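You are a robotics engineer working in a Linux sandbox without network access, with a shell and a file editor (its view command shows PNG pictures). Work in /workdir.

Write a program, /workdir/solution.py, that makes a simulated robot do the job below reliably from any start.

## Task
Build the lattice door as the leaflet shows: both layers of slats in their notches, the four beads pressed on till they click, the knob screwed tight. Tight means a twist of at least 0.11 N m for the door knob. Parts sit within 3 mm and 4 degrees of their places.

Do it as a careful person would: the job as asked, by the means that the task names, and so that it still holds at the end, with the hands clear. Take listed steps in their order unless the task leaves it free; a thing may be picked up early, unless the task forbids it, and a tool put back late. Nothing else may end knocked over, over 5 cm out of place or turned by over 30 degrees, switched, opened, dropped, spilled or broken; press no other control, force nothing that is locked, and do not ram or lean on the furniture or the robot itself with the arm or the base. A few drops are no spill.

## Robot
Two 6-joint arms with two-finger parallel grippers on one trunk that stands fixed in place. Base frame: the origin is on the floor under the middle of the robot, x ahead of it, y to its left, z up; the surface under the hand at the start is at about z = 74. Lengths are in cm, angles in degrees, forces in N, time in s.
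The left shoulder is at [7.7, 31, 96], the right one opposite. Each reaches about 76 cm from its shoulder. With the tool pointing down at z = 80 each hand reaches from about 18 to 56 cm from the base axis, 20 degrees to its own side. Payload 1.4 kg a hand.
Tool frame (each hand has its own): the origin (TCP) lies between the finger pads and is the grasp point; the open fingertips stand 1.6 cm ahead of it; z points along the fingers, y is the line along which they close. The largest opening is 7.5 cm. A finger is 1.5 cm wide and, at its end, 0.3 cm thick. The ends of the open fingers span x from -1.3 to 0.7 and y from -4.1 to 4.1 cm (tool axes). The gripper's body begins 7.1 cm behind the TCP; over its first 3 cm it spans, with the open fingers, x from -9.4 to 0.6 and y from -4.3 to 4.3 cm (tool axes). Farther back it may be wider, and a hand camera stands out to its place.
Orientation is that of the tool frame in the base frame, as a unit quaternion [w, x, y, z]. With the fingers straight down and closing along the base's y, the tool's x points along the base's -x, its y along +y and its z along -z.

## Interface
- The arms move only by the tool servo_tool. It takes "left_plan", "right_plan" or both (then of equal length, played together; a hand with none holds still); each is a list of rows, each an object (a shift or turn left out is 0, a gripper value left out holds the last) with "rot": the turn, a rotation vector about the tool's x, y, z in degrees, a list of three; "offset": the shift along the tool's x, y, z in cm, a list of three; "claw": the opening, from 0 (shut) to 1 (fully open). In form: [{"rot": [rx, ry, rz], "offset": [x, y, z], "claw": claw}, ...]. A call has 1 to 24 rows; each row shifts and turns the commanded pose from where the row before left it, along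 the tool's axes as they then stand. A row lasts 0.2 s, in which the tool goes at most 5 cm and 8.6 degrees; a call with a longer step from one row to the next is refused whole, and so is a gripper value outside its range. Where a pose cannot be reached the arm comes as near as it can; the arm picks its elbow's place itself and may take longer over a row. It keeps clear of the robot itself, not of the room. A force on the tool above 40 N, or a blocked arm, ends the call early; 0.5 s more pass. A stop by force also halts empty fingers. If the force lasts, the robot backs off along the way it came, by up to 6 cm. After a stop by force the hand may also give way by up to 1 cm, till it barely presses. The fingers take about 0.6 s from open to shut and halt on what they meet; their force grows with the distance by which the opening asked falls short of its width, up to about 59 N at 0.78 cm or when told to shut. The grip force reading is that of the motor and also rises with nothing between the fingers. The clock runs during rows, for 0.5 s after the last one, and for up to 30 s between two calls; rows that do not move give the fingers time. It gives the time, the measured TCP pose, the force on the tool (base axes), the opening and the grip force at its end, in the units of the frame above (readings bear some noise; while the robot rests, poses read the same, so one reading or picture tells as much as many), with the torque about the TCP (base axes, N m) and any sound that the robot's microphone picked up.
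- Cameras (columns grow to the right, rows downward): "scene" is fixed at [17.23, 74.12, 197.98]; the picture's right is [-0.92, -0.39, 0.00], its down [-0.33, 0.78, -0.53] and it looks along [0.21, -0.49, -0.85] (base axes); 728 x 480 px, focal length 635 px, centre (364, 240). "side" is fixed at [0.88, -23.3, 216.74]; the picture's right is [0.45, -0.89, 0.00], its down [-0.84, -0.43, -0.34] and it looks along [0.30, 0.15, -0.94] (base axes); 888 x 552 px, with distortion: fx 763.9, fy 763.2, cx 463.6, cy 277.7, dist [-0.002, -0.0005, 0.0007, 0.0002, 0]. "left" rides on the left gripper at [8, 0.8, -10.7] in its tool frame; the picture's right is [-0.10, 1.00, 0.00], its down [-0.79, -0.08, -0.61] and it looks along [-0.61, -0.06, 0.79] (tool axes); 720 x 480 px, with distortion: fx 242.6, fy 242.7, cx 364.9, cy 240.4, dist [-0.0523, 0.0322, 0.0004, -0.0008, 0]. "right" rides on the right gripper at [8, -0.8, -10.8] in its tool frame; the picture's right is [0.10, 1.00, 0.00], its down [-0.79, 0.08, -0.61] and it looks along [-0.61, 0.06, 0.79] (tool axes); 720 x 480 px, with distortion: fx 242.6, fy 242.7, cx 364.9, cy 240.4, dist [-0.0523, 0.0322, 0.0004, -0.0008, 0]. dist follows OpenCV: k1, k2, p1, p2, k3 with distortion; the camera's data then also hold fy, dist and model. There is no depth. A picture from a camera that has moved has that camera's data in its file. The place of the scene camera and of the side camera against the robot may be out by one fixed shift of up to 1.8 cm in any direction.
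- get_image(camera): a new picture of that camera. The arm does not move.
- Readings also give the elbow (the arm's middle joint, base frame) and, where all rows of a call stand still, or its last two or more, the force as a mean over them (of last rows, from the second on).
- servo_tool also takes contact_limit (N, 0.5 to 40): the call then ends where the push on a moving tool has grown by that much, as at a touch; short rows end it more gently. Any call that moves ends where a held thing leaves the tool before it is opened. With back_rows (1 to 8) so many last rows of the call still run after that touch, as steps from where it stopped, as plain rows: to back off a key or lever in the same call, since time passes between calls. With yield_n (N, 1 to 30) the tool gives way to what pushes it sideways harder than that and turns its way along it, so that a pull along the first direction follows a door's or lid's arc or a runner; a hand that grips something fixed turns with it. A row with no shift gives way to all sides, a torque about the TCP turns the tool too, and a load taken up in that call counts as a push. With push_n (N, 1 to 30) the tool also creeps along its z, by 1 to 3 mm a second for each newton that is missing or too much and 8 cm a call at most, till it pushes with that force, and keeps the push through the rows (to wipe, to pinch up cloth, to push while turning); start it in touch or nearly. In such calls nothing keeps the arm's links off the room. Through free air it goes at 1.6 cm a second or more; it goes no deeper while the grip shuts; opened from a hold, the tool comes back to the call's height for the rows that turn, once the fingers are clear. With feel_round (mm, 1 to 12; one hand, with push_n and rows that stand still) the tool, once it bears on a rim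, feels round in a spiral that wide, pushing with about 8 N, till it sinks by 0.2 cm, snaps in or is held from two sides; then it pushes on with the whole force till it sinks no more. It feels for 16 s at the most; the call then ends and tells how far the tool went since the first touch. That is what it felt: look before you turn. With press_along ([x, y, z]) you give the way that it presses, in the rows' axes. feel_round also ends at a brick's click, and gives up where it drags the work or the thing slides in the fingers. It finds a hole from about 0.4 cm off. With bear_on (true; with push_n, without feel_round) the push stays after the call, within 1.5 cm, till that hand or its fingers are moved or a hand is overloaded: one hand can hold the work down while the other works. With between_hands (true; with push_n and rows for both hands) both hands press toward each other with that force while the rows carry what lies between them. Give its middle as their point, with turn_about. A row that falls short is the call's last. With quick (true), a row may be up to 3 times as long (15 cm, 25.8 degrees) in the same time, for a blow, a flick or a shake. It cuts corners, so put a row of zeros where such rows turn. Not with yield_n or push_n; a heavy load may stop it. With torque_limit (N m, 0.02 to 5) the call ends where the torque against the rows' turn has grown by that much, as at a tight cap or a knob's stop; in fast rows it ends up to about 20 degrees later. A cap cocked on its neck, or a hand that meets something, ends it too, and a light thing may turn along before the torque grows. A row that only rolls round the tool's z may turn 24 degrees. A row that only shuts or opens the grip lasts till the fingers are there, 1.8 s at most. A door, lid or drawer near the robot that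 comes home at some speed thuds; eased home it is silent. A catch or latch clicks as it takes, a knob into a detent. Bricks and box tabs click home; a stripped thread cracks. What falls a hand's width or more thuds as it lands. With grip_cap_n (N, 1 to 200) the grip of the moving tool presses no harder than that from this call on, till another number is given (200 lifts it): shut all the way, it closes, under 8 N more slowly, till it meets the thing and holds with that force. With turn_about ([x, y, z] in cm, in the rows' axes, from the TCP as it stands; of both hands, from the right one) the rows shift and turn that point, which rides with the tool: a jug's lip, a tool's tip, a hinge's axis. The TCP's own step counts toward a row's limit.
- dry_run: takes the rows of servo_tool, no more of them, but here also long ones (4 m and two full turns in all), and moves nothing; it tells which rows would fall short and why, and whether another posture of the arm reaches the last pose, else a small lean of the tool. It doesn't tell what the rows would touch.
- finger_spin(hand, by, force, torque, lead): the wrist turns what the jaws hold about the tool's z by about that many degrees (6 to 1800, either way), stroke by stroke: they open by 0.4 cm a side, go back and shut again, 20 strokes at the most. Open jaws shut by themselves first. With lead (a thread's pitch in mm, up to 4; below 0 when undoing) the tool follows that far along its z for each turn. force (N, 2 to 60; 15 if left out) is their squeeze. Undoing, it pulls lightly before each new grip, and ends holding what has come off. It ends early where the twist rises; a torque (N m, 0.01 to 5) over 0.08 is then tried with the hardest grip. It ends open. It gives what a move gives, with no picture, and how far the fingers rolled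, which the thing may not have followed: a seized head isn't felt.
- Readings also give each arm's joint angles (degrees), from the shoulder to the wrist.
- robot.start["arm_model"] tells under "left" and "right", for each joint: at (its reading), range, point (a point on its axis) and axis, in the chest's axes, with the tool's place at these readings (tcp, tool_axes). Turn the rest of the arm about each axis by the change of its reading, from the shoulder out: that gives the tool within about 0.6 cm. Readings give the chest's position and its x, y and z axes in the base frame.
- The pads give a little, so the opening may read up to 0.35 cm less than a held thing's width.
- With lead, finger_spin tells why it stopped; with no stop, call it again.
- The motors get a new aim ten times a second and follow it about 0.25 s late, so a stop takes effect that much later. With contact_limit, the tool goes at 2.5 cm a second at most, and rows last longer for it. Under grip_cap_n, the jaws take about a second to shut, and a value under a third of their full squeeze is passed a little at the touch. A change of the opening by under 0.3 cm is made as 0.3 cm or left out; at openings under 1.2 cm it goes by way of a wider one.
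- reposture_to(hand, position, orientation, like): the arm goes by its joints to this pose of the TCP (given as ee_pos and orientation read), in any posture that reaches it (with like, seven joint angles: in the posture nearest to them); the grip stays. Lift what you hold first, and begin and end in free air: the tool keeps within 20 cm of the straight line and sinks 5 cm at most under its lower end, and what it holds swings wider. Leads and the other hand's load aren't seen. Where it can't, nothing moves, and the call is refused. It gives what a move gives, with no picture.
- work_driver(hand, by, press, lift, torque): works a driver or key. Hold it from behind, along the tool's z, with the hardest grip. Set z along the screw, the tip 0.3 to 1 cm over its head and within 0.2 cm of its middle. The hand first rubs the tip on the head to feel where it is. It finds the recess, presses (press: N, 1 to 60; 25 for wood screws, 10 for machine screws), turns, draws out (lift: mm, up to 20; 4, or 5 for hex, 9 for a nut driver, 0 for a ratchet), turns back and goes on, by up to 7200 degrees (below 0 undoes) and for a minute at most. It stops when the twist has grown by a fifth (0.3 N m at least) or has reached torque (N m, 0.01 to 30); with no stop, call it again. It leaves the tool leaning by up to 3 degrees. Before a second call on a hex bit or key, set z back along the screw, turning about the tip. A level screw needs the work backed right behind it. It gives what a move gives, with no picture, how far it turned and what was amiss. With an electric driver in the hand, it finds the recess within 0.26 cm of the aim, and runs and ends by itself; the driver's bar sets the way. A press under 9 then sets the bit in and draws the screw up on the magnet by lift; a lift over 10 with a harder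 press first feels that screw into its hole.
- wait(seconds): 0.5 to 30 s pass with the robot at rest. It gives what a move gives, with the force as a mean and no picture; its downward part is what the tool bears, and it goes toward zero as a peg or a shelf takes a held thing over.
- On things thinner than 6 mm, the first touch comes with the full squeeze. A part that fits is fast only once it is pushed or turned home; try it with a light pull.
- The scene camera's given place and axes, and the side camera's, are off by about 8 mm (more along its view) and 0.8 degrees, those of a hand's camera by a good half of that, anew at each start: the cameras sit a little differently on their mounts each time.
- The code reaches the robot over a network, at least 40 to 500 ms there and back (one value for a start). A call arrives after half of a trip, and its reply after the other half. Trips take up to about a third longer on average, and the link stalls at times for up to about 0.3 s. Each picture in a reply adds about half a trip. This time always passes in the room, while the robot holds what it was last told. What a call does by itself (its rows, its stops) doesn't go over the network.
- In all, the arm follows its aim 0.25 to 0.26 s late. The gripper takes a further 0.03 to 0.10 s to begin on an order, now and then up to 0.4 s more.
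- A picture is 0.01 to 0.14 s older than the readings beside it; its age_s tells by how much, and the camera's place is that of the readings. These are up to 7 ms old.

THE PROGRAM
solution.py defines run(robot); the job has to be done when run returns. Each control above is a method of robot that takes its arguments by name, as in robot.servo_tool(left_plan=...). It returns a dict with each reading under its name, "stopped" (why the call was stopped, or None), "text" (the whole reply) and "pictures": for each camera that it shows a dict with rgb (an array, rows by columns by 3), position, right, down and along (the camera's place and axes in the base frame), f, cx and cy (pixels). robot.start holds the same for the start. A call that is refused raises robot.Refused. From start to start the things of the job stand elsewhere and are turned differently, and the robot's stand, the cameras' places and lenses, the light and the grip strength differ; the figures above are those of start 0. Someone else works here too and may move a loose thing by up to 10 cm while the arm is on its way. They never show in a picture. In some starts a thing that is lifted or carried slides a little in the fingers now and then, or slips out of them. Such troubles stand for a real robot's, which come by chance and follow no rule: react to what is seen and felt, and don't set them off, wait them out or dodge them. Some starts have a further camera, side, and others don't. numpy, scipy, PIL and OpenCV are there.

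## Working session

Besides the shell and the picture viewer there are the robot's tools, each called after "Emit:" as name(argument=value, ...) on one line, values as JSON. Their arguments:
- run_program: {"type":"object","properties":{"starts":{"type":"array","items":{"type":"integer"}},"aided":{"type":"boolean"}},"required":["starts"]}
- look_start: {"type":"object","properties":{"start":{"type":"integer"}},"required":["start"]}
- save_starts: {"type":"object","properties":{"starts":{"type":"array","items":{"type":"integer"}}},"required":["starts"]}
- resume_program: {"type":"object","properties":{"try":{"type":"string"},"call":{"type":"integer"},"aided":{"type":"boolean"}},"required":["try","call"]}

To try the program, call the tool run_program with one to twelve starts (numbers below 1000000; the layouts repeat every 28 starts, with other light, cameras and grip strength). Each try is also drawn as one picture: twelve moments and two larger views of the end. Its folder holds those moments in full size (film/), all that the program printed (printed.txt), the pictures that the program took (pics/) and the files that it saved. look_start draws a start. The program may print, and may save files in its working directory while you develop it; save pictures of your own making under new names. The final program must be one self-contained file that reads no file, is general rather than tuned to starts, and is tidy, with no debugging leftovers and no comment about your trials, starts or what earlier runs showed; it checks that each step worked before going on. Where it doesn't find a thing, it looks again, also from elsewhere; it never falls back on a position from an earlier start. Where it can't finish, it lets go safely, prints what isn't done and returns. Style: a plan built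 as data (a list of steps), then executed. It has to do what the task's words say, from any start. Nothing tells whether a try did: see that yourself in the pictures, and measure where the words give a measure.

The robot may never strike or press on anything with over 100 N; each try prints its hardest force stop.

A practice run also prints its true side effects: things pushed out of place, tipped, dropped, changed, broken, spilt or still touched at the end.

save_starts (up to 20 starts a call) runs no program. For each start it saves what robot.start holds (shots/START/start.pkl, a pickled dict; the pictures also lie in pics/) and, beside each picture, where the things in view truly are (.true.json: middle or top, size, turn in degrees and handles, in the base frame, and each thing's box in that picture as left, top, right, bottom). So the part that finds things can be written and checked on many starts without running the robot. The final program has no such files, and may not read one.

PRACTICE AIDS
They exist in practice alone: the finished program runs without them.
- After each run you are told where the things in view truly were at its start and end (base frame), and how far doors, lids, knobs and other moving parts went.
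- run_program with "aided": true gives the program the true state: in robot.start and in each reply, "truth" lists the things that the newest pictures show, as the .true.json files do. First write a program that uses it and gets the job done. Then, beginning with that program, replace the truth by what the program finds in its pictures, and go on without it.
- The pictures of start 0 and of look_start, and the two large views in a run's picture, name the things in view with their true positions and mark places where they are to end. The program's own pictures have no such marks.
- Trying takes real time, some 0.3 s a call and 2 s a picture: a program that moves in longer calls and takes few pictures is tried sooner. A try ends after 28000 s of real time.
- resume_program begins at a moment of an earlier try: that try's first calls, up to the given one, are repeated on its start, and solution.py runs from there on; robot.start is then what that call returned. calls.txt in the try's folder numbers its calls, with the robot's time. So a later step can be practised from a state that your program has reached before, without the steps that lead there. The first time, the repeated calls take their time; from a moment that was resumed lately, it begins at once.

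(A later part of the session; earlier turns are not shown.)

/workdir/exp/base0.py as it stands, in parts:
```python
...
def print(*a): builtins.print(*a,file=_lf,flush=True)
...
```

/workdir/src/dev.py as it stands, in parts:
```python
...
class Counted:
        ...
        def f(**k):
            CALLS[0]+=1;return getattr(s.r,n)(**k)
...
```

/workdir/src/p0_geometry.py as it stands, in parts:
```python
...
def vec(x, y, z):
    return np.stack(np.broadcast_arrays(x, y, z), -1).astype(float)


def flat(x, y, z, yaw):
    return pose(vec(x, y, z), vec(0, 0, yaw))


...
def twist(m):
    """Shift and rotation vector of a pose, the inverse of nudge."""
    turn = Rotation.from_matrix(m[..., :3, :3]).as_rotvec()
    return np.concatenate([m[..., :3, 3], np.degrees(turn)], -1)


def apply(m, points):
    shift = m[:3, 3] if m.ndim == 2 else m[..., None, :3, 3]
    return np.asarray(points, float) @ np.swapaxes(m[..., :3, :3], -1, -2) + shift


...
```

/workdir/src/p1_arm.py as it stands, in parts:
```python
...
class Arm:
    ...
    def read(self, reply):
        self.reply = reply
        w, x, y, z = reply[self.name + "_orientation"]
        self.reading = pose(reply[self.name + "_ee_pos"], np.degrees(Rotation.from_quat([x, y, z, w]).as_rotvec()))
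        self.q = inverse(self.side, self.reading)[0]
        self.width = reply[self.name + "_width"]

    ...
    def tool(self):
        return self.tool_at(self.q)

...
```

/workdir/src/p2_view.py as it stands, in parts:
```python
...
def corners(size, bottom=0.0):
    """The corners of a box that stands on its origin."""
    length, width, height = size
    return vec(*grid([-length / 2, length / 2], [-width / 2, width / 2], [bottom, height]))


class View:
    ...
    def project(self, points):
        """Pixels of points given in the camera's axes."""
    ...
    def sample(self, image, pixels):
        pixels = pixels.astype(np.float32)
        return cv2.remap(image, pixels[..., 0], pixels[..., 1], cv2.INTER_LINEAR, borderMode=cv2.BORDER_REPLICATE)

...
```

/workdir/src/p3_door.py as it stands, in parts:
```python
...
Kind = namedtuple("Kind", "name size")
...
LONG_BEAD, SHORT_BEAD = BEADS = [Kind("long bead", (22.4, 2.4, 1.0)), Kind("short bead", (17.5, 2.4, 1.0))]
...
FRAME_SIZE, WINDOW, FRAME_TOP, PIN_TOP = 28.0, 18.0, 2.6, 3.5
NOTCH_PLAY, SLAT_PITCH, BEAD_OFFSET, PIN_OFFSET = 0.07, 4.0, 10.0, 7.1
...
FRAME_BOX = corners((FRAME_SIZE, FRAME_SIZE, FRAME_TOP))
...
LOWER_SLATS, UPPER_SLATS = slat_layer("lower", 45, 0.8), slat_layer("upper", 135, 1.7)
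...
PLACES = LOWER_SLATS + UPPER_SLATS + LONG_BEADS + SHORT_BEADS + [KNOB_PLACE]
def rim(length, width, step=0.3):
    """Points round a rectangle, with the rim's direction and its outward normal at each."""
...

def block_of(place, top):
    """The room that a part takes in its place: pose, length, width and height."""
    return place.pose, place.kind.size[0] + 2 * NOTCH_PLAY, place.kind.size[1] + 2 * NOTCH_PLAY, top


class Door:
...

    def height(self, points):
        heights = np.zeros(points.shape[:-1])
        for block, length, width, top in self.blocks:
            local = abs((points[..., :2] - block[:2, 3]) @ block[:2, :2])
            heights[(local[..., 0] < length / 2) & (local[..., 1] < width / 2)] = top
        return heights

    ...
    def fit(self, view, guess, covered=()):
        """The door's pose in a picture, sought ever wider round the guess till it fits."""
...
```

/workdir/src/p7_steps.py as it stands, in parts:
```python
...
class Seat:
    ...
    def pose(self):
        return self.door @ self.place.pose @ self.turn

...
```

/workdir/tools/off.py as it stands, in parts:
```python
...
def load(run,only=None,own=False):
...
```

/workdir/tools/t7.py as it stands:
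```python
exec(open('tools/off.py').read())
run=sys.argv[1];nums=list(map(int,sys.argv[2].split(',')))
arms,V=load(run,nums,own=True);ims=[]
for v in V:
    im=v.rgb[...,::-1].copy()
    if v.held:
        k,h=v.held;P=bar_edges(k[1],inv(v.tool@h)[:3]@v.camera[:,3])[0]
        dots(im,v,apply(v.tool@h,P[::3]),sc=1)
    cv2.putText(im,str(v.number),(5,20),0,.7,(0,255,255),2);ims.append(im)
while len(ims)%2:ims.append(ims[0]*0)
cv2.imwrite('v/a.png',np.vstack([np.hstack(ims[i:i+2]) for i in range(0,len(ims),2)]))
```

```bash
cd /workdir; L=runs/025_start11/log.txt; grep -v -E "^found|^view| lag " $L | cut -c1-200 | head -150; grep heard $L | cut -c1-20,100-
```

```text
costs [1.97 2.75]
===== long bead [ 0. 10.] long bead [ 41.06 -42.41] 1.79 right [ 4.31  0.    1.72 -0.   10.   -0.  ]
bar fit 1.00 142 [ 0.38  0.02  0.01 -0.    0.   -0.87]
load fit [ 0.84  1.1  -0.02  0.03  0.01] [ 0.76  1.1  -0.03  0.49  2.84] [ 0.75  1.1  -0.02  0.45  2.52] 
load fit [ 0.75  1.1  -0.    0.02  0.05] [ 0.78  1.1  -0.    0.11  0.56] [ 0.76  1.1  -0.01  0.16  0.87] 
door fit 0.69 318 [-0.07  0.09  0.01 -0.05  0.17  0.12]
over [ 0.2  -0.01  1.32 -0.04 -0.27 -0.15]
feel 0.25 [ 0.07  0.07  0.23  0.14  0.2  -0.15]
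press 2 [ 7.21  0.04  0.15 -6.99  0.08  0.16] [0.3, -0.2, 6.8]
press 3 [ 7.21  0.04  0.13 -6.99  0.09  0.12] [-2.3, -0.7, 9.6]
press 4 [ 7.18  0.03  0.09 -7.02  0.08  0.08] [-4.0, -1.5, 13.3]
press 5 [ 7.19  0.04  0.06 -7.01  0.09  0.05] [-6.0, -2.8, 16.2]
press 6 [ 7.25 -0.01 -0.03 -6.95  0.03 -0.08] [-5.1, -2.5, 20.2]
press 7 [ 7.26 -0.01 -0.06 -6.94  0.04 -0.13] [-5.4, -3.3, 23.2]
door fit 0.80 233 [ 0.07 -0.08  0.1   0.04  0.21  0.2 ]
CHECK [(51, 1.0), (17, 0.29)] [ 0.01  0.03 -0.   -0.19  0.03 -0.12]
TRUTH long bead [-0.05  0.    0.  ] yaw 0.00 tilt 0 z [76.6, 77.6] frame [39.2, -6.1, 75.8] -90.00
CHECKPOINT 12 call 25 t 519.80
costs [1.13]
===== long bead [ -0. -10.] long bead [43.49 32.92] 1.03 left [ 4.31  0.    1.72 -0.   10.   -0.  ]
bar fit 0.87 142 [ 0.36 -0.16  0.01  0.    0.   -0.13]
load fit [ 0.85  1.1   0.06  0.01 -0.24] [ 0.84  1.1   0.09  0.03 -0.63] [ 0.84  1.1   0.09  0.03 -0.68] 
load fit [0.53 0.8  0.   0.01 0.  ] [0.41 0.8  0.05 1.41 8.72] [ 0.33  0.2   0.44  1.83 11.68] 
door fit 0.86 202 [ 0.04 -0.01 -0.   -0.02  0.08 -0.41]
over [0.14 0.14 1.3  0.1  0.   0.15]
feel 0.25 [-0.07  0.08  0.02 -0.15  0.24  0.17]
press 2 [ 7.01  0.11 -0.17 -7.19  0.11 -0.15] [-1.5, 2.7, 10.3]
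press 3 [ 6.94  0.16 -0.28 -7.26  0.16 -0.22] [-2.1, 3.6, 15.1]
press 4 [ 6.98  0.12 -0.38 -7.22  0.12 -0.34] [-3.1, 4.7, 20.1]
press 5 [ 6.97  0.18 -0.44 -7.23  0.18 -0.44] [-3.3, 6.1, 25.8]
door fit 0.74 211 [ 0.03 -0.09 -0.07 -0.18  0.17  0.09]
CHECK [(50, 0.7), (20, 0.9)] [-0.01 -0.   -0.01  0.12  0.03  0.25]
TRUTH long bead [-0.15  0.    0.  ] yaw 1.00 tilt 0 z [76.6, 77.6] frame [39.2, -6.1, 75.8] -90.00
CHECKPOINT 13 call 48 t 557.20
costs [1.42 0.88]
===== short bead [-10.   0.] short bead [50.46 38.17] 0.80 left [ 1.86  0.    1.72 -0.   10.   -0.  ]
bar fit 0.92 142 [-0.35 -0.24  0.03  0.    0.01  0.51]
load fit [ 0.79  1.    0.03  0.05 -0.25] [ 0.8   1.1   0.29  0.21 -0.64] [ 0.8   1.1   0.29  0.21 -0.66] 
load fit [ 0.44  1.1  -0.02  0.    0.01] [ 0.48  1.1  -0.    0.25  1.18] [0.46 1.1  0.04 0.82 4.44] 
door fit 0.81 175 [-0.07  0.26  0.   -0.05  0.03 -0.15]
over [ 0.35 -0.06  1.36  0.3   0.03  0.29]
feel 0.25 [0.22 0.04 0.6  0.42 0.14 0.28]
feel 0.45 [ 0.13  0.06  0.57  0.18 -0.1   0.18]
feel 0.65 [-0.01  0.12  0.58  0.16  0.13 -0.05]
feel 0.85 [-0.18  0.11 -0.12  0.4   0.34  0.05]
press 2 [ 6.93  0.12 -0.33 -7.27  0.14 -0.25] [-2.0, 1.0, 9.5]
press 3 [ 6.94  0.12 -0.4  -7.26  0.14 -0.32] [-4.0, 2.9, 14.7]
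press 4 [ 6.95  0.07 -0.55 -7.25  0.12 -0.49] [-5.7, 2.9, 17.5]
press 5 [ 6.94  0.08 -0.61 -7.26  0.1  -0.55] [-6.1, 5.2, 22.6]
press 6 [ 6.96  0.1  -0.71 -7.24  0.14 -0.68] [-8.1, 6.3, 28.8]
door fit 0.92 119 [ 0.16 -0.17  0.05 -0.12 -0.05 -0.17]
CHECK [(51, 0.98), (24, 0.83)] [-0.01  0.01 -0.01 -0.23  0.01  0.01]
TRUTH short bead [0.   0.05 0.  ] yaw 1.00 tilt 0 z [76.6, 77.6] frame [39.2, -6.2, 75.8] -90.00
CHECKPOINT 14 call 75 t 609.90
costs [0.85]
===== short bead [10. -0.] short bead [ 46.04 -47.98] 0.77 right [ 1.86  0.    1.72 -0.   10.   -0.  ]
bar fit 0.94 142 [-0.08 -0.11  0.03 -0.    0.01 -0.06]
load fit [0.82 1.1  0.05 0.03 0.12] [0.74 1.1  0.03 0.47 3.99] [0.74 1.1  0.03 0.45 3.88] 
load fit [0.75 1.1  0.01 0.02 0.09] [ 0.77  1.1  -0.02  0.16  1.67] [0.66 0.   1.24 0.13 2.42] 
door fit 0.88 86 [-0.07  0.3   0.02 -0.29  0.19  0.94]
over [ 0.05 -0.02  1.17 -0.06 -0.09 -0.07]
feel 0.25 [-0.12 -0.08  0.84 -0.06  0.13 -0.07]
feel 0.45 [-0.13 -0.08  0.83 -0.04  0.14  0.04]
feel 0.65 [-0.15 -0.09  0.83 -0.36  0.15  0.2 ]
feel 0.85 [-0.15 -0.16  0.8  -0.68  0.16  0.35]
feel 1.10 [-0.22 -0.18  0.76 -0.77  0.05  0.48]
feel None [-0.31 -0.12  0.77 -0.75  0.28  0.59]
TROUBLE press on one short bead Traceback (most recent call last):
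  File "solution.py", line 1580, in carry_out
    step.action(bench)
    ~~~~~~~~~~~^^^^^^^
  File "solution.py", line 1451, in press_bead
    over = seat.feel_in(0.45)
  File "solution.py", line 1397, in feel_in
    raise Trouble(f"the {self.place.name} does not find its place")
<run_path>.Trouble: the short bead does not find its place

door search 0.92 275 [39.1  -5.8  73.96] -89.57
knobs [(11.2, array([34.79, 46.21]))]
knob fit lying knob [ -0.29  -0.11 139.5 ] contrast 1.66 [843, 1166, 1293, 1292, 1294, 1168, 1168]
costs [0.73]
===== short bead [10. -0.] short bead [ 39.57 -39.93] 0.66 right [ 1.86  0.    1.72 -0.   10.   -0.  ]
bar fit 1.00 142 [ 0.05  0.09 -0.   -0.   -0.01 -0.43]
load fit [ 0.81  1.1  -0.08  0.01 -0.06] [ 0.77  1.1  -0.09  0.31  2.37] [ 0.77  1.1  -0.09  0.32  2.45] 
load fit [0.65 0.2  0.   0.   0.04] [ 0.74  1.1  -0.34 -0.01  1.16] [0.55 0.   1.82 0.04 0.37] SLID
door fit 0.99 87 [ 0.08  0.11  0.02  0.12  0.03 -0.14]
over [ 0.2  -0.07  1.29  0.08 -0.15 -0.24]
feel 0.25 [-0.03 -0.07  0.82 -0.01  0.2  -0.12]
feel 0.45 [-0.03 -0.08  0.8  -0.12 -0.03 -0.1 ]
feel 0.65 [-0.01 -0.13  0.79 -0.46 -0.25 -0.06]
feel 0.85 [-0.01 -0.17  0.78 -0.89 -0.24  0.1 ]
feel 1.10 [-0.05 -0.16  0.75 -0.66 -0.24  0.08]
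feel None [-0.15 -0.08  0.72 -0.6  -0.24  0.53]
TROUBLE press on one short bead Traceback (most recent call last):
  File "solution.py", line 1580, in carry_out
    step.action(bench)
    ~~~~~~~~~~~^^^^^^^
  File "solution.py", line 1451, in press_bead
    over = seat.feel_in(0.45)
  File "solution.py", line 1397, in feel_in
    raise Trouble(f"the {self.place.name} does not find its place")
<run_path>.Trouble: the short bead does not find its place

door search 0.94 276 [39.16 -5.87 73.96] -89.59
knobs [(10.9, array([34.79, 46.2 ]))]
knob fit lying knob [ -0.3   -0.09 140.41] contrast 1.65 [849, 1185, 1295, 1296, 1296, 1185, 1186]
costs [0.73]
===== short bead [10. -0.] short bead [ 39.39 -42.14] 0.66 right [ 1.86  0.    1.72 -0.   10.   -0.  ]
bar fit 1.00 142 [ 0.1   0.04 -0.01 -0.   -0.01 -0.89]
load fit [ 0.79  1.1  -0.02  0.01 -0.05] [ 0.72  1.1  -0.03  0.2   1.44] [ 0.74  1.1  -0.03  0.31  2.44] 
load fit [ 0.72  1.1   0.   -0.    0.03] [ 0.72  1.1  -0.03 -0.02  0.67] [ 0.58  0.    1.56 -0.03  1.29] 
door fit 1.00 86 [-0.07  0.02  0.07  0.13  0.06  0.04]
over [-0.04 -0.04  1.37 -0.07 -0.14 -0.22]
feel 0.25 [-0.09 -0.04  0.73 -0.19  0.09 -0.33]
feel 0.45 [-0.1  -0.05  0.47 -0.1  -0.03 -0.45]
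feel 0.65 [-0.15  0.    0.04 -0.06  0.09 -0.23]
press 2 [ 6.94 -0.05 -0.01 -7.26  0.01  0.01] [-3.0, -0.4, 12.3]
press 3 [ 7.   -0.03 -0.11 -7.2   0.03 -0.12] [-5.0, -3.5, 18.6]
press 4 [ 6.98  0.02 -0.12 -7.22  0.08 -0.15] [-6.5, -2.7, 24.8]
door fit 0.86 124 [-0.02  0.05  0.02 -0.03  0.08  0.04]
CHECK [(51, 1.0), (22, 0.91)] [ 0.08 -0.01 -0.01  0.13  0.03  0.17]
TRUTH short bead [0.   0.05 0.  ] yaw 1.00 tilt 0 z [76.6, 77.6] frame [39.3, -6.1, 75.8] -90.00
CHECKPOINT 15 call 209 t 854.20
stud costs [0.43 0.44 0.46 0.48 0.5  0.54 0.62 0.74 0.95 1.03 0.77 0.62 0.53 0.46 0.4  0.38 0.35 0.33 0.32 0.32 0.32 0.31 0.31 0.3  0.3  0.3  0.3 ]
CHECKPOINT 16 call 209 t 854.20
costs [50.33]
===== knob [-12.8   0. ] lying knob [34.49 46.11] 9.42 left [  1.16   0.     1.97  52.63  -0.   172.13] SPOT knob [47. 30.] -90.00
knob fit lying knob [  0.14   0.16 359.41] contrast 1.65 [2124, 3236, 3236, 2803, 2809, 2795, 3237]
costs [0.71]
===== knob [-12.8   0. ] knob [47. 30.] 0.64 left [ 0.    0.    3.15 -0.    0.   -0.  ]
knob fit knob [-0.97 -0.05  0.  ] contrast 1.60 [2997, 2223, 1808, 2284, 2291, 2259, 2232]
door fit 0.98 127 [ 0.11  0.05  0.04 -0.05 -0.02 -0.1 ]
frame top -0.26
over [0.03 0.   1.36 0.06 0.18 0.24]
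feel 0.25 [ 0.02 -0.04  0.23  0.06  0.18  0.24]
TRUTH knob [ 0.05 -0.1   0.55] yaw 15.00 tilt 0 z [77.1, 80.4] frame [39.3, -6.1, 75.8] -90.00
stroke 0 0.06 [0.18 0.03 0.42]
stroke 1 0.05 [0.18 0.   0.33]
stroke 2 0.08 [0.24 0.02 0.46]
stroke 3 0.04 [ 0.12 -0.06  0.41]
stroke 4 0.08 [ 0.12 -0.02  0.37]
stroke 5 0.10 [ 0.15 -0.03  0.35]
stroke 6 0.04 [ 0.2  -0.    0.35]
stroke 7 0.05 [ 0.14 -0.04  0.36]
stroke 8 0.05 [ 0.16 -0.03  0.41]
stroke 9 0.07 [0.2  0.01 0.43]
stroke 10 0.07 [0.21 0.04 0.34]
stroke 11 0.07 [ 0.19 -0.01  0.38]
stroke 12 0.06 [0.13 0.   0.42]
stroke 13 0.07 [ 0.15 -0.02  0.31]
right t 509 at [49.3
left t 547 at [29.03
left t 601 at [37.56
right t 845 at [ 37.
```

```bash
cd /workdir; grep -l "feel_round\|push_n" exp/*.py src_old1/*.py; grep -n "feel_round\|push_n" exp/e[1-9].py exp/e1[0-3].py | cut -c1-260; L=runs/025_start11/log.txt;  grep -E "^stroke|TRUTH knob" $L | tail -22 | cut -c1-120; grep -n "^view" $L | tr '\n' ' ' | cut -c1-900; grep -n "^over" $L
```

```text
src_old1/p1_arm.py
stroke 4 0.08 [ 0.12 -0.02  0.37]
stroke 5 0.10 [ 0.15 -0.03  0.35]
stroke 6 0.04 [ 0.2  -0.    0.35]
stroke 7 0.05 [ 0.14 -0.04  0.36]
stroke 8 0.05 [ 0.16 -0.03  0.41]
stroke 9 0.07 [0.2  0.01 0.43]
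stroke 10 0.07 [0.21 0.04 0.34]
stroke 11 0.07 [ 0.19 -0.01  0.38]
stroke 12 0.06 [0.13 0.   0.42]
stroke 13 0.07 [ 0.15 -0.02  0.31]
stroke 14 0.11 [ 0.18 -0.01  0.28]
stroke 15 0.06 [0.2  0.01 0.29]
stroke 16 0.08 [0.21 0.05 0.28]
stroke 17 0.01 [0.2  0.05 0.39]
stroke 18 0.01 [0.2  0.06 0.44]
stroke 19 0.05 [0.28 0.13 0.46]
stroke 20 0.05 [0.22 0.04 0.32]
stroke 21 0.08 [0.25 0.11 0.38]
stroke 22 0.05 [0.22 0.08 0.31]
stroke 23 0.35 [0.16 0.04 0.39]
stroke 24 0.32 [0.21 0.06 0.43]
TRUTH knob [0.05 0.   0.05] yaw 15.00 tilt 0 z [76.6, 79.9] frame [39.3, -6.1, 75.8] -90.00
5:view 1 right 11:view 2 right 15:view 3 right 38:view 4 right 48:view 5 left 54:view 6 left 58:view 7 left 77:view 8 left 86:view 9 left 92:view 10 left 96:view 11 left 124:view 12 left 134:view 13 right 140:view 14 right 144:view 15 right 185:view 16 left 187:view 17 left 189:view 18 left 191:view 19 left 193:view 20 left 195:view 21 left 198:view 22 right 200:view 23 right 202:view 24 right 204:view 25 right 206:view 26 right 208:view 27 right 216:view 28 right 222:view 29 right 226:view 30 right 267:view 31 left 269:view 32 left 271:view 33 left 273:view 34 left 275:view 35 left 277:view 36 left 280:view 37 right 282:view 38 right 284:view 39 right 286:view 40 right 288:view 41 right 290:view 42 right 298:view 43 right 304:view 44 right 308:view 45 right 329:view 46 right 341:view 47 left 357:view 48 left 365:view 49 left 504:view 50 left 
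19:over [ 0.2  -0.01  1.32 -0.04 -0.27 -0.15]
62:over [0.14 0.14 1.3  0.1  0.   0.15]
100:over [ 0.35 -0.06  1.36  0.3   0.03  0.29]
148:over [ 0.05 -0.02  1.17 -0.06 -0.09 -0.07]
230:over [ 0.2  -0.07  1.29  0.08 -0.15 -0.24]
312:over [-0.04 -0.04  1.37 -0.07 -0.14 -0.22]
371:over [0.03 0.   1.36 0.06 0.18 0.24]
```

```bash
cd /workdir; python3 tools/t7.py runs/025_start11 15,45,12,50
```

```text
(no output)
```

View /workdir/v/a.png

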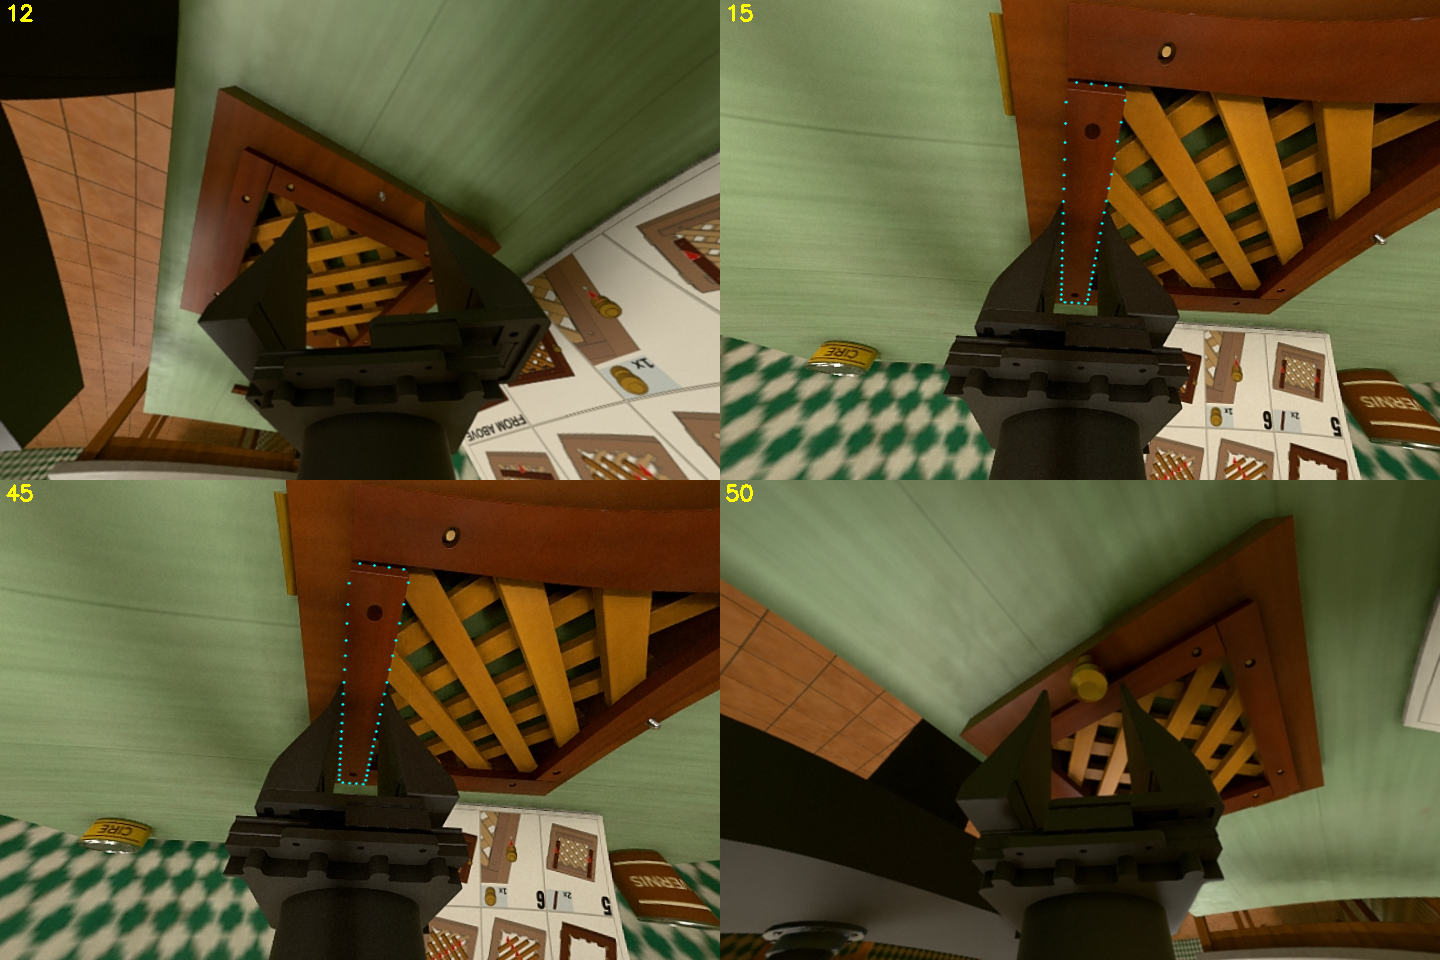

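```bash
cd /workdir; cat > tools/u2.py <<'EOF'
exec(open('tools/off.py').read())
def go(run,pairs):
    arms,V=load(run,[n for n,_ in pairs],own=True)
    d=pickle.load(open(f'runs/024_start11/cp_11.pkl','rb'))
    for v,(_,n) in zip(V,pairs):
        D=Door();D.pose=flat(39.25,-5.8,74,-90);[D.add(p) for p in PLACES[:n]]
        cov=[apply(v.tool@v.held[1],corners(v.held[0][1]))] if v.held else []
        t0=time.time();f=D.fit(v,D.pose,cov);g=D.fit(v,D.pose@flat(.3,-.3,0,1),cov);h=D.fit(v,D.pose@flat(1.5,2,0,3),cov)
        print(v.number,n,'%.2f'%f.score,len(f.points),twist(inv(D.pose)@f.pose),twist(inv(f.pose)@g.pose)[[0,1,5]],twist(inv(f.pose)@h.pose)[[0,1,5]],'%.1fs'%(time.time()-t0))
go('runs/025_start11',[(3,10),(4,11),(7,11),(8,12),(11,12),(12,13),(15,13),(30,13),(45,13),(46,14),(49,14),(50,14)])
go('runs/024_start11',[(27,0),(28,1),(31,1),(32,2),(35,2),(36,3),(39,3),(43,4),(44,5),(47,5),(48,6),(64,6),(68,7),(72,8),(76,9)])
EOF
python3 tools/u2.py
python3 - <<'EOF'
p='/workdir/src/p3_door.py';s=open(p).read()
old=s[s.index("def block_of(place, top):"):s.index("    def height(self, points):")]
new='''def notch_for(place):
    return place.pose, place.kind.size[0] + 2 * NOTCH_PLAY, place.kind.size[1] + 2 * NOTCH_PLAY, place.pose[2, 3]


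class Door:
    """The frame with the parts that are in it so far, as a relief of blocks: pose, length, width and height."""

    def __init__(self):
        self.pose, self.filled = None, []
        self.blocks = ([(np.eye(4), FRAME_SIZE, FRAME_SIZE, FRAME_TOP)] + [notch_for(place) for place in UPPER_SLATS + LOWER_SLATS]
                       + [(np.eye(4), WINDOW, WINDOW, 0)])
        self.steps = [self.steps_round(block) for block in self.blocks]

    @property
    def solid(self):
        return apply(self.pose, FRAME_BOX)

    def axis_toward(self, direction):
        """The direction along the frame's rails that is nearest to this one."""
        axes = (self.pose @ flat(0, 0, 0, [0, 90, 180, 270]))[:, :3, 0]
        return axes[(axes @ direction).argmax()]

    def add(self, place):
        self.filled.append(place)
        self.blocks.append((place.pose, *place.kind.size[:2], place.pose[2, 3] + place.kind.size[2]))
        self.steps = [self.steps_round(block) for block in self.blocks]

    def steps_round(self, block):
        """The relief's steps along a block's rim: feet, directions with the higher side on their
        left, heights, whether they rise from the table and whether they lie within the frame."""
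        where, length, width, _ = block
        line, along, out = rim(length, width, 0.25)
        line, along, out = apply(where, line) * [1, 1, 0], along @ where[:3, :3].T, out @ where[:3, :3].T
        sides = np.array([-0.12, -0.01, 0.01, 0.12])[:, None, None, None]
        levels = self.height(line + sides * out + np.array([-0.13, 0, 0.13])[:, None, None] * along)
        far_in, inside, outside, far_out = levels[:, 1]
        chosen = (np.ptp(levels, axis=1) == 0).all(0) & ((inside - outside) * (far_in - far_out) > 0.01)
        along *= np.sign(inside - outside)[:, None]
        high, low = np.maximum(inside, outside), np.minimum(inside, outside)
        return [a[chosen] for a in (line, along, high, low == 0, np.full(len(line), length != FRAME_SIZE))]

'''
s=s.replace(old,new);open(p,'w').write(s)
EOF
echo; python3 tools/u2.py
```

```text
3 10 0.77 317 [-0.05  0.07  0.07  0.23  0.23  0.42] [ 0.01  0.   -0.01] [-0.09 -0.    0.14] 0.2s
4 11 0.79 234 [-0.07 -0.03  0.1   0.04  0.21  0.83] [0.   0.   0.02] [0.   0.   0.02] 0.2s
7 11 0.86 202 [-0.03 -0.04 -0.   -0.01  0.09  0.42] [0.   0.   0.01] [ 0.05 -0.04  0.17] 0.2s
8 12 0.74 214 [-0.   -0.13 -0.07 -0.18  0.16  0.5 ] [ 0.   -0.    0.02] [-0.02 -0.1   0.78] 0.3s
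11 12 0.81 175 [-0.07  0.13  0.   -0.05  0.03  0.34] [-0.   -0.15  0.11] [-0.   -0.    0.02] 0.2s
12 13 0.92 119 [ 0.09 -0.04  0.04 -0.17  0.    0.17] [ 0.01 -0.    0.08] [0.   0.   0.03] 0.2s
15 13 0.99 86 [ 0.01 -0.1   0.09  0.17 -0.13  0.23] [0.1  0.98 2.52] [0.09 1.12 2.7 ] 0.2s
30 13 0.99 87 [ 0.07 -0.05  0.02  0.12  0.04  0.29] [0.11 0.9  2.34] [0.08 1.17 2.76] 0.2s
45 13 1.00 85 [-0.   -0.09  0.07  0.15  0.05  0.43] [0.1  0.9  2.35] [0.08 1.17 2.75] 0.2s
46 14 0.87 124 [-0.03 -0.03  0.03  0.03  0.14  0.47] [0.01 0.   0.05] [0.03 0.02 0.2 ] 0.2s
49 14 0.97 127 [ 0.08  0.03  0.04 -0.1  -0.01  0.38] [ 0.   -0.01  0.04] [-2.42 -1.23 13.65] 0.2s
50 14 0.89 143 [-0.01  0.08  0.11 -0.46 -0.44 -0.08] [-0.21 -0.21  0.48] [-0.2  -0.17  0.32] 0.2s
27 0 0.89 560 [-0.    0.02  0.05  0.07 -0.02  0.46] [ 0.   -0.    0.01] [ 0. -0.  0.] 0.2s
28 1 0.92 435 [ 0.04 -0.01  0.06  0.01 -0.21  0.61] [0. 0. 0.] [ 1.22  1.96 -0.4 ] 0.2s
31 1 0.81 523 [-0.01 -0.01  0.05  0.11  0.03  0.44] [ 0.   -0.    0.01] [-0.01  3.39  1.04] 0.2s
32 2 0.75 355 [ 0.13  0.01  0.08  0.28 -0.09  0.43] [ 0.05 -0.    0.23] [ 0.07 -0.01  0.35] 0.3s
35 2 0.83 500 [ 0.03 -0.06 -0.02 -0.    0.    0.44] [ 0.   -0.    0.01] [0.05 0.09 0.86] 0.2s
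36 3 0.88 353 [ 0.01 -0.05  0.04  0.45  0.2   0.45] [-0.   -0.    0.02] [-0. -0.  0.] 0.2s
39 3 0.80 369 [-0.06  0.02  0.1  -0.01 -0.01  0.32] [ 0.   -0.    0.01] [ 0.05 -1.44 -0.01] 0.2s
43 4 0.85 390 [-0.02 -0.06  0.01  0.02  0.21  0.6 ] [ 0.   -0.    0.01] [ -3.75   4.58 -21.77] 0.2s
44 5 0.88 328 [-0.04 -0.12 -0.01 -0.01  0.03  0.55] [-0.   -0.    0.01] [ 0.   -0.   -0.01] 0.2s
47 5 0.84 460 [ 0.02 -0.02 -0.03 -0.06  0.05  0.43] [ 0. -0.  0.] [-0. -0.  0.] 0.2s
48 6 0.90 392 [ 0.03 -0.02 -0.01 -0.1   0.17  0.42] [ 0.   -0.    0.01] [-0.09  2.11  1.22] 0.2s
64 6 0.83 446 [ 0.11 -0.1   0.04  0.2  -0.02  0.44] [ 0. -0.  0.] [ 0. -0.  0.] 0.2s
68 7 0.86 447 [-0.02 -0.03  0.03  0.1   0.05  0.49] [0. 0. 0.] [-0.  0.  0.] 0.2s
72 8 0.80 324 [ 0.   -0.1   0.02  0.12 -0.16  0.33] [-0.    0.    0.01] [-0.  0.  0.] 0.2s
76 9 0.78 317 [ 0.01 -0.05  0.07 -0.16 -0.03  0.71] [0.   0.   0.01] [0.07 0.05 0.38] 0.2s

3 10 0.78 634 [-0.04  0.07  0.03  0.02  0.15  0.38] [ 0.   -0.    0.03] [-0.01 -0.02 -0.01] 0.3s
4 11 0.75 749 [-0.05 -0.03  0.08  0.11  0.32  0.87] [ 0.   -0.   -0.02] [0. 0. 0.] 0.4s
7 11 0.78 669 [-0.   -0.07 -0.07  0.35  0.09  0.5 ] [0.   0.   0.02] [-0.    0.    0.01] 0.3s
8 12 0.81 479 [-0.01 -0.13 -0.08 -0.04 -0.11  0.47] [-0.   -0.    0.02] [-0.01 -0.08  0.37] 0.3s
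11 12 0.78 684 [-0.08 -0.06 -0.    0.03 -0.13  0.44] [-0.    0.    0.01] [0.   0.   0.02] 0.2s
12 13 0.85 451 [ 0.12 -0.08 -0.    0.2   0.01  0.24] [0.   0.   0.02] [ 0.   -0.    0.01] 0.3s
15 13 0.72 778 [ 0.05 -0.05  0.   -0.08  0.47  0.6 ] [ 0.01 -0.02  0.08] [-0.14  0.78  3.11] 0.6s
30 13 0.73 769 [ 0.08 -0.01 -0.04 -0.03  0.4   0.65] [ 0.01 -0.01  0.01] [-0.18  0.8   3.16] 0.5s
45 13 0.72 778 [ 0.02 -0.07  0.01 -0.11  0.5   0.79] [ 0.   -0.    0.05] [1.21 4.3  0.47] 0.5s
46 14 0.86 482 [-0.02 -0.05 -0.08 -0.3  -0.28  0.64] [ 0.   -0.    0.03] [ 0.   -0.    0.05] 0.2s
49 14 0.81 360 [ 0.08 -0.04  0.02  0.4   0.14  0.55] [-0.   -0.    0.03] [ 1.7   1.6  -0.08] 0.3s
50 14 0.84 550 [-0.03  0.04  0.06  0.33  0.07  0.18] [-0.   -0.    0.02] [-0.    0.   -0.02] 0.3s
27 0 0.88 536 [-0.    0.02  0.05  0.07 -0.02  0.46] [ 0. -0.  0.] [0. 0. 0.] 0.2s
28 1 0.90 497 [ 0.05 -0.02  0.03 -0.09 -0.15  0.59] [-0. -0.  0.] [ 1.08  2.45 -0.39] 0.2s
31 1 0.79 558 [-0.01 -0.01  0.05  0.12  0.02  0.45] [ 0.   -0.    0.01] [-0.01  3.39  1.06] 0.2s
32 2 0.83 495 [ 0.13 -0.    0.06  0.35  0.1   0.42] [0.01 0.   0.04] [ 0.11 -0.11  0.11] 0.2s
35 2 0.78 621 [ 0.05 -0.07 -0.03  0.03  0.12  0.5 ] [ 0.   -0.    0.01] [ 0.1  -0.08  0.57] 0.2s
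36 3 0.79 534 [ 0.04 -0.06 -0.1  -0.19  0.46  0.45] [-0.01 -0.01  0.08] [-0.01 -0.02 -0.02] 0.2s
39 3 0.75 609 [-0.05  0.    0.1   0.12 -0.02  0.37] [ 0.   -0.    0.01] [1.9  1.8  0.33] 0.4s
43 4 0.83 675 [ 0.03 -0.07 -0.04  0.23  0.21  0.57] [-0.   -0.    0.01] [1.77 1.66 0.23] 0.2s
44 5 0.88 477 [-0.05 -0.13 -0.15 -0.44  0.41  0.68] [-0.   -0.    0.02] [ 0.01 -0.   -0.02] 0.2s
47 5 0.72 640 [ 0.03 -0.04 -0.08  0.    0.22  0.39] [ 0. -0.  0.] [-0. -0. -0.] 0.4s
48 6 0.81 685 [ 0.07 -0.05 -0.04 -0.32  0.54  0.47] [-0.   -0.    0.02] [0.1  2.55 0.87] 0.2s
64 6 0.76 677 [ 0.11 -0.1   0.04  0.19 -0.01  0.43] [-0. -0.  0.] [-0. -0.  0.] 0.3s
68 7 0.74 690 [-0.02 -0.06  0.01  0.21  0.09  0.46] [ 0.   -0.    0.01] [-0.   -0.    0.01] 0.4s
72 8 0.70 675 [ 0.01 -0.13  0.    0.21 -0.17  0.22] [0.   0.   0.01] [0. 0. 0.] 0.4s
76 9 0.69 696 [ 0.05 -0.06  0.05 -0.06  0.13  0.82] [0.   0.   0.02] [0.05 0.04 0.24] 0.5s
```

```bash
cd /workdir; cat > tools/u3.py <<'EOF'
exec(open('tools/off.py').read())
rng=np.random.default_rng(0);R=[]
def go(run,pairs):
    arms,V=load(run,[n for n,_ in pairs],own=True)
    for v,(_,n) in zip(V,pairs):
        D=Door();D.pose=flat(39.25,-5.8,74,-89.5);[D.add(p) for p in PLACES[:n]]
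        cov=[apply(v.tool@v.held[1],corners(v.held[0][1]))] if v.held else []
        f=D.fit(v,D.pose,cov);o=[]
        for k in range(8):
            h=D.fit(v,D.pose@flat(*rng.normal(0,3,2),0,rng.normal(0,5)),cov);e=twist(inv(f.pose)@h.pose)
            o.append('%.2f%s'%(h.score,'ok' if norm(e[:2])<.15 and abs(e[5])<.4 else '(%.1f)'%norm(e[:2])))
        print(v.number,n,'%.2f'%f.score,*o)
go('runs/025_start11',[(3,10),(4,11),(7,11),(8,12),(11,12),(12,13),(15,13),(46,14),(49,14)])
go('runs/024_start11',[(27,0),(28,1),(31,1),(32,2),(36,3),(39,3),(43,4),(47,5),(48,6),(68,7),(76,9)])
EOF
python3 tools/u3.py
```

```text
3 10 0.77 0.77ok 0.72ok 0.72ok 0.41(4.3) 0.33(8.0) 0.76ok 0.72ok 0.77ok
4 11 0.75 0.75ok 0.75ok 0.75ok 0.76ok 0.75ok 0.25(4.4) 0.35(5.2) 0.21(0.8)
7 11 0.78 0.27(6.7) 0.78ok 0.78ok 0.40(4.2) 0.78ok 0.78ok 0.25(13.5) 0.78ok
8 12 0.82 0.21(4.4) 0.35(3.2) 0.53(6.6) 0.81ok 0.79ok 0.77(7.9) 0.45(4.0) 0.77ok
11 12 0.78 0.78ok 0.17(5.3) 0.78ok 0.34(4.8) 0.78ok 0.78ok 0.78ok 0.39(3.6)
12 13 0.85 0.85ok 0.46(0.2) 0.33(4.0) 0.85ok 0.52(5.4) 0.66(5.5) 0.13(8.7) 0.85ok
15 13 0.71 0.66ok 0.27(1.2) 0.72ok 0.23(0.8) 0.23(0.7) 0.33(7.3) 0.71ok 0.25(4.7)
46 14 0.86 0.29(3.0) 0.87ok 0.84ok 0.25(5.6) 0.51(2.5) 0.86ok 0.64(5.5) 0.30(5.3)
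49 14 0.82 0.81ok 0.58(5.0) 0.82ok 0.25(4.6) 0.82ok 0.36(4.0) 0.42(6.5) 0.82ok
27 0 0.89 0.88ok 0.37(10.6) 0.88ok 0.88ok 0.88ok 0.88ok 0.88ok 0.21(9.0)
28 1 0.90 0.18(4.8) 0.38(5.4) 0.31(7.6) 0.46(2.1) 0.26(3.1) 0.96(10.3) 0.31(7.6) 0.28(3.2)
31 1 0.79 0.28(0.6) 0.24(1.8) 0.24(13.3) 0.17(5.1) 0.25(1.8) 0.27(5.6) 0.25(1.8) 0.26(1.8)
32 2 0.83 0.74(0.2) 0.25(5.5) 0.29(3.6) 0.34(5.2) 0.24(6.8) 0.20(14.7) 0.71ok 0.77ok
36 3 0.78 0.26(4.2) 0.78ok 0.77ok 0.78ok 0.39(0.6) 0.78ok 0.29(4.7) 0.78ok
39 3 0.75 0.37(1.5) 0.74(18.3) 0.26(5.6) 0.43(5.0) 0.24(5.5) 0.22(6.4) 0.26(5.5) 0.20(0.5)
43 4 0.83 0.19(7.5) 0.83ok 0.83ok 0.83ok 0.96(6.3) 0.22(4.1) 0.21(4.8) 0.97(7.5)
47 5 0.72 0.72ok 0.20(7.7) 0.72ok 0.72ok 0.22(6.0) 0.72ok 0.29(7.5) 0.72ok
48 6 0.81 0.81ok 0.80ok 0.80ok 0.32(4.9) 0.22(9.8) 0.33(6.1) 0.27(3.4) 0.26(6.4)
68 7 0.74 0.74ok 0.74ok 0.74ok 0.74ok 0.25(4.5) 0.74ok 0.74ok 0.74ok
76 9 0.68 0.93(1.5) 0.22(3.5) 0.31(5.4) 0.62ok 0.28(1.1) 0.22(6.4) 0.68ok 0.41(11.5)
```

```bash
cd /workdir; cat > tools/u4.py <<'EOF'
exec(open('tools/off.py').read())
arms,V=load('runs/025_start11',[2,3,6,7,10,11,14,15,29,30,44,45],own=True);ims=[]
for v in V:
    k,h=v.held;kind=Kind(*k);g=v.tool@h
    # rectified top of the near part
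    xs,ys=np.meshgrid(np.arange(5.5,kind.size[0]/2+1.2,.02)[:200] if kind==SHORT_BEAD else np.arange(5.5,9.5,.02),np.arange(-1.6,1.6,.02))
    P=vec(xs,ys,1.0);im=v.sample(v.rgb,v.project(apply(inv(v.camera)@g,P)))[...,::-1].copy()
    im=cv2.convertScaleAbs(im,alpha=1.8)
    cv2.circle(im,(80,80),17,(255,255,0),1);cv2.putText(im,str(v.number),(2,14),0,.5,(0,255,255),1);ims.append(im[:160,:200])
cv2.imwrite('v/a.png',np.vstack([np.hstack(ims[i:i+6]) for i in (0,6)]))
EOF
python3 tools/u4.py
```

```text
(no output)
```

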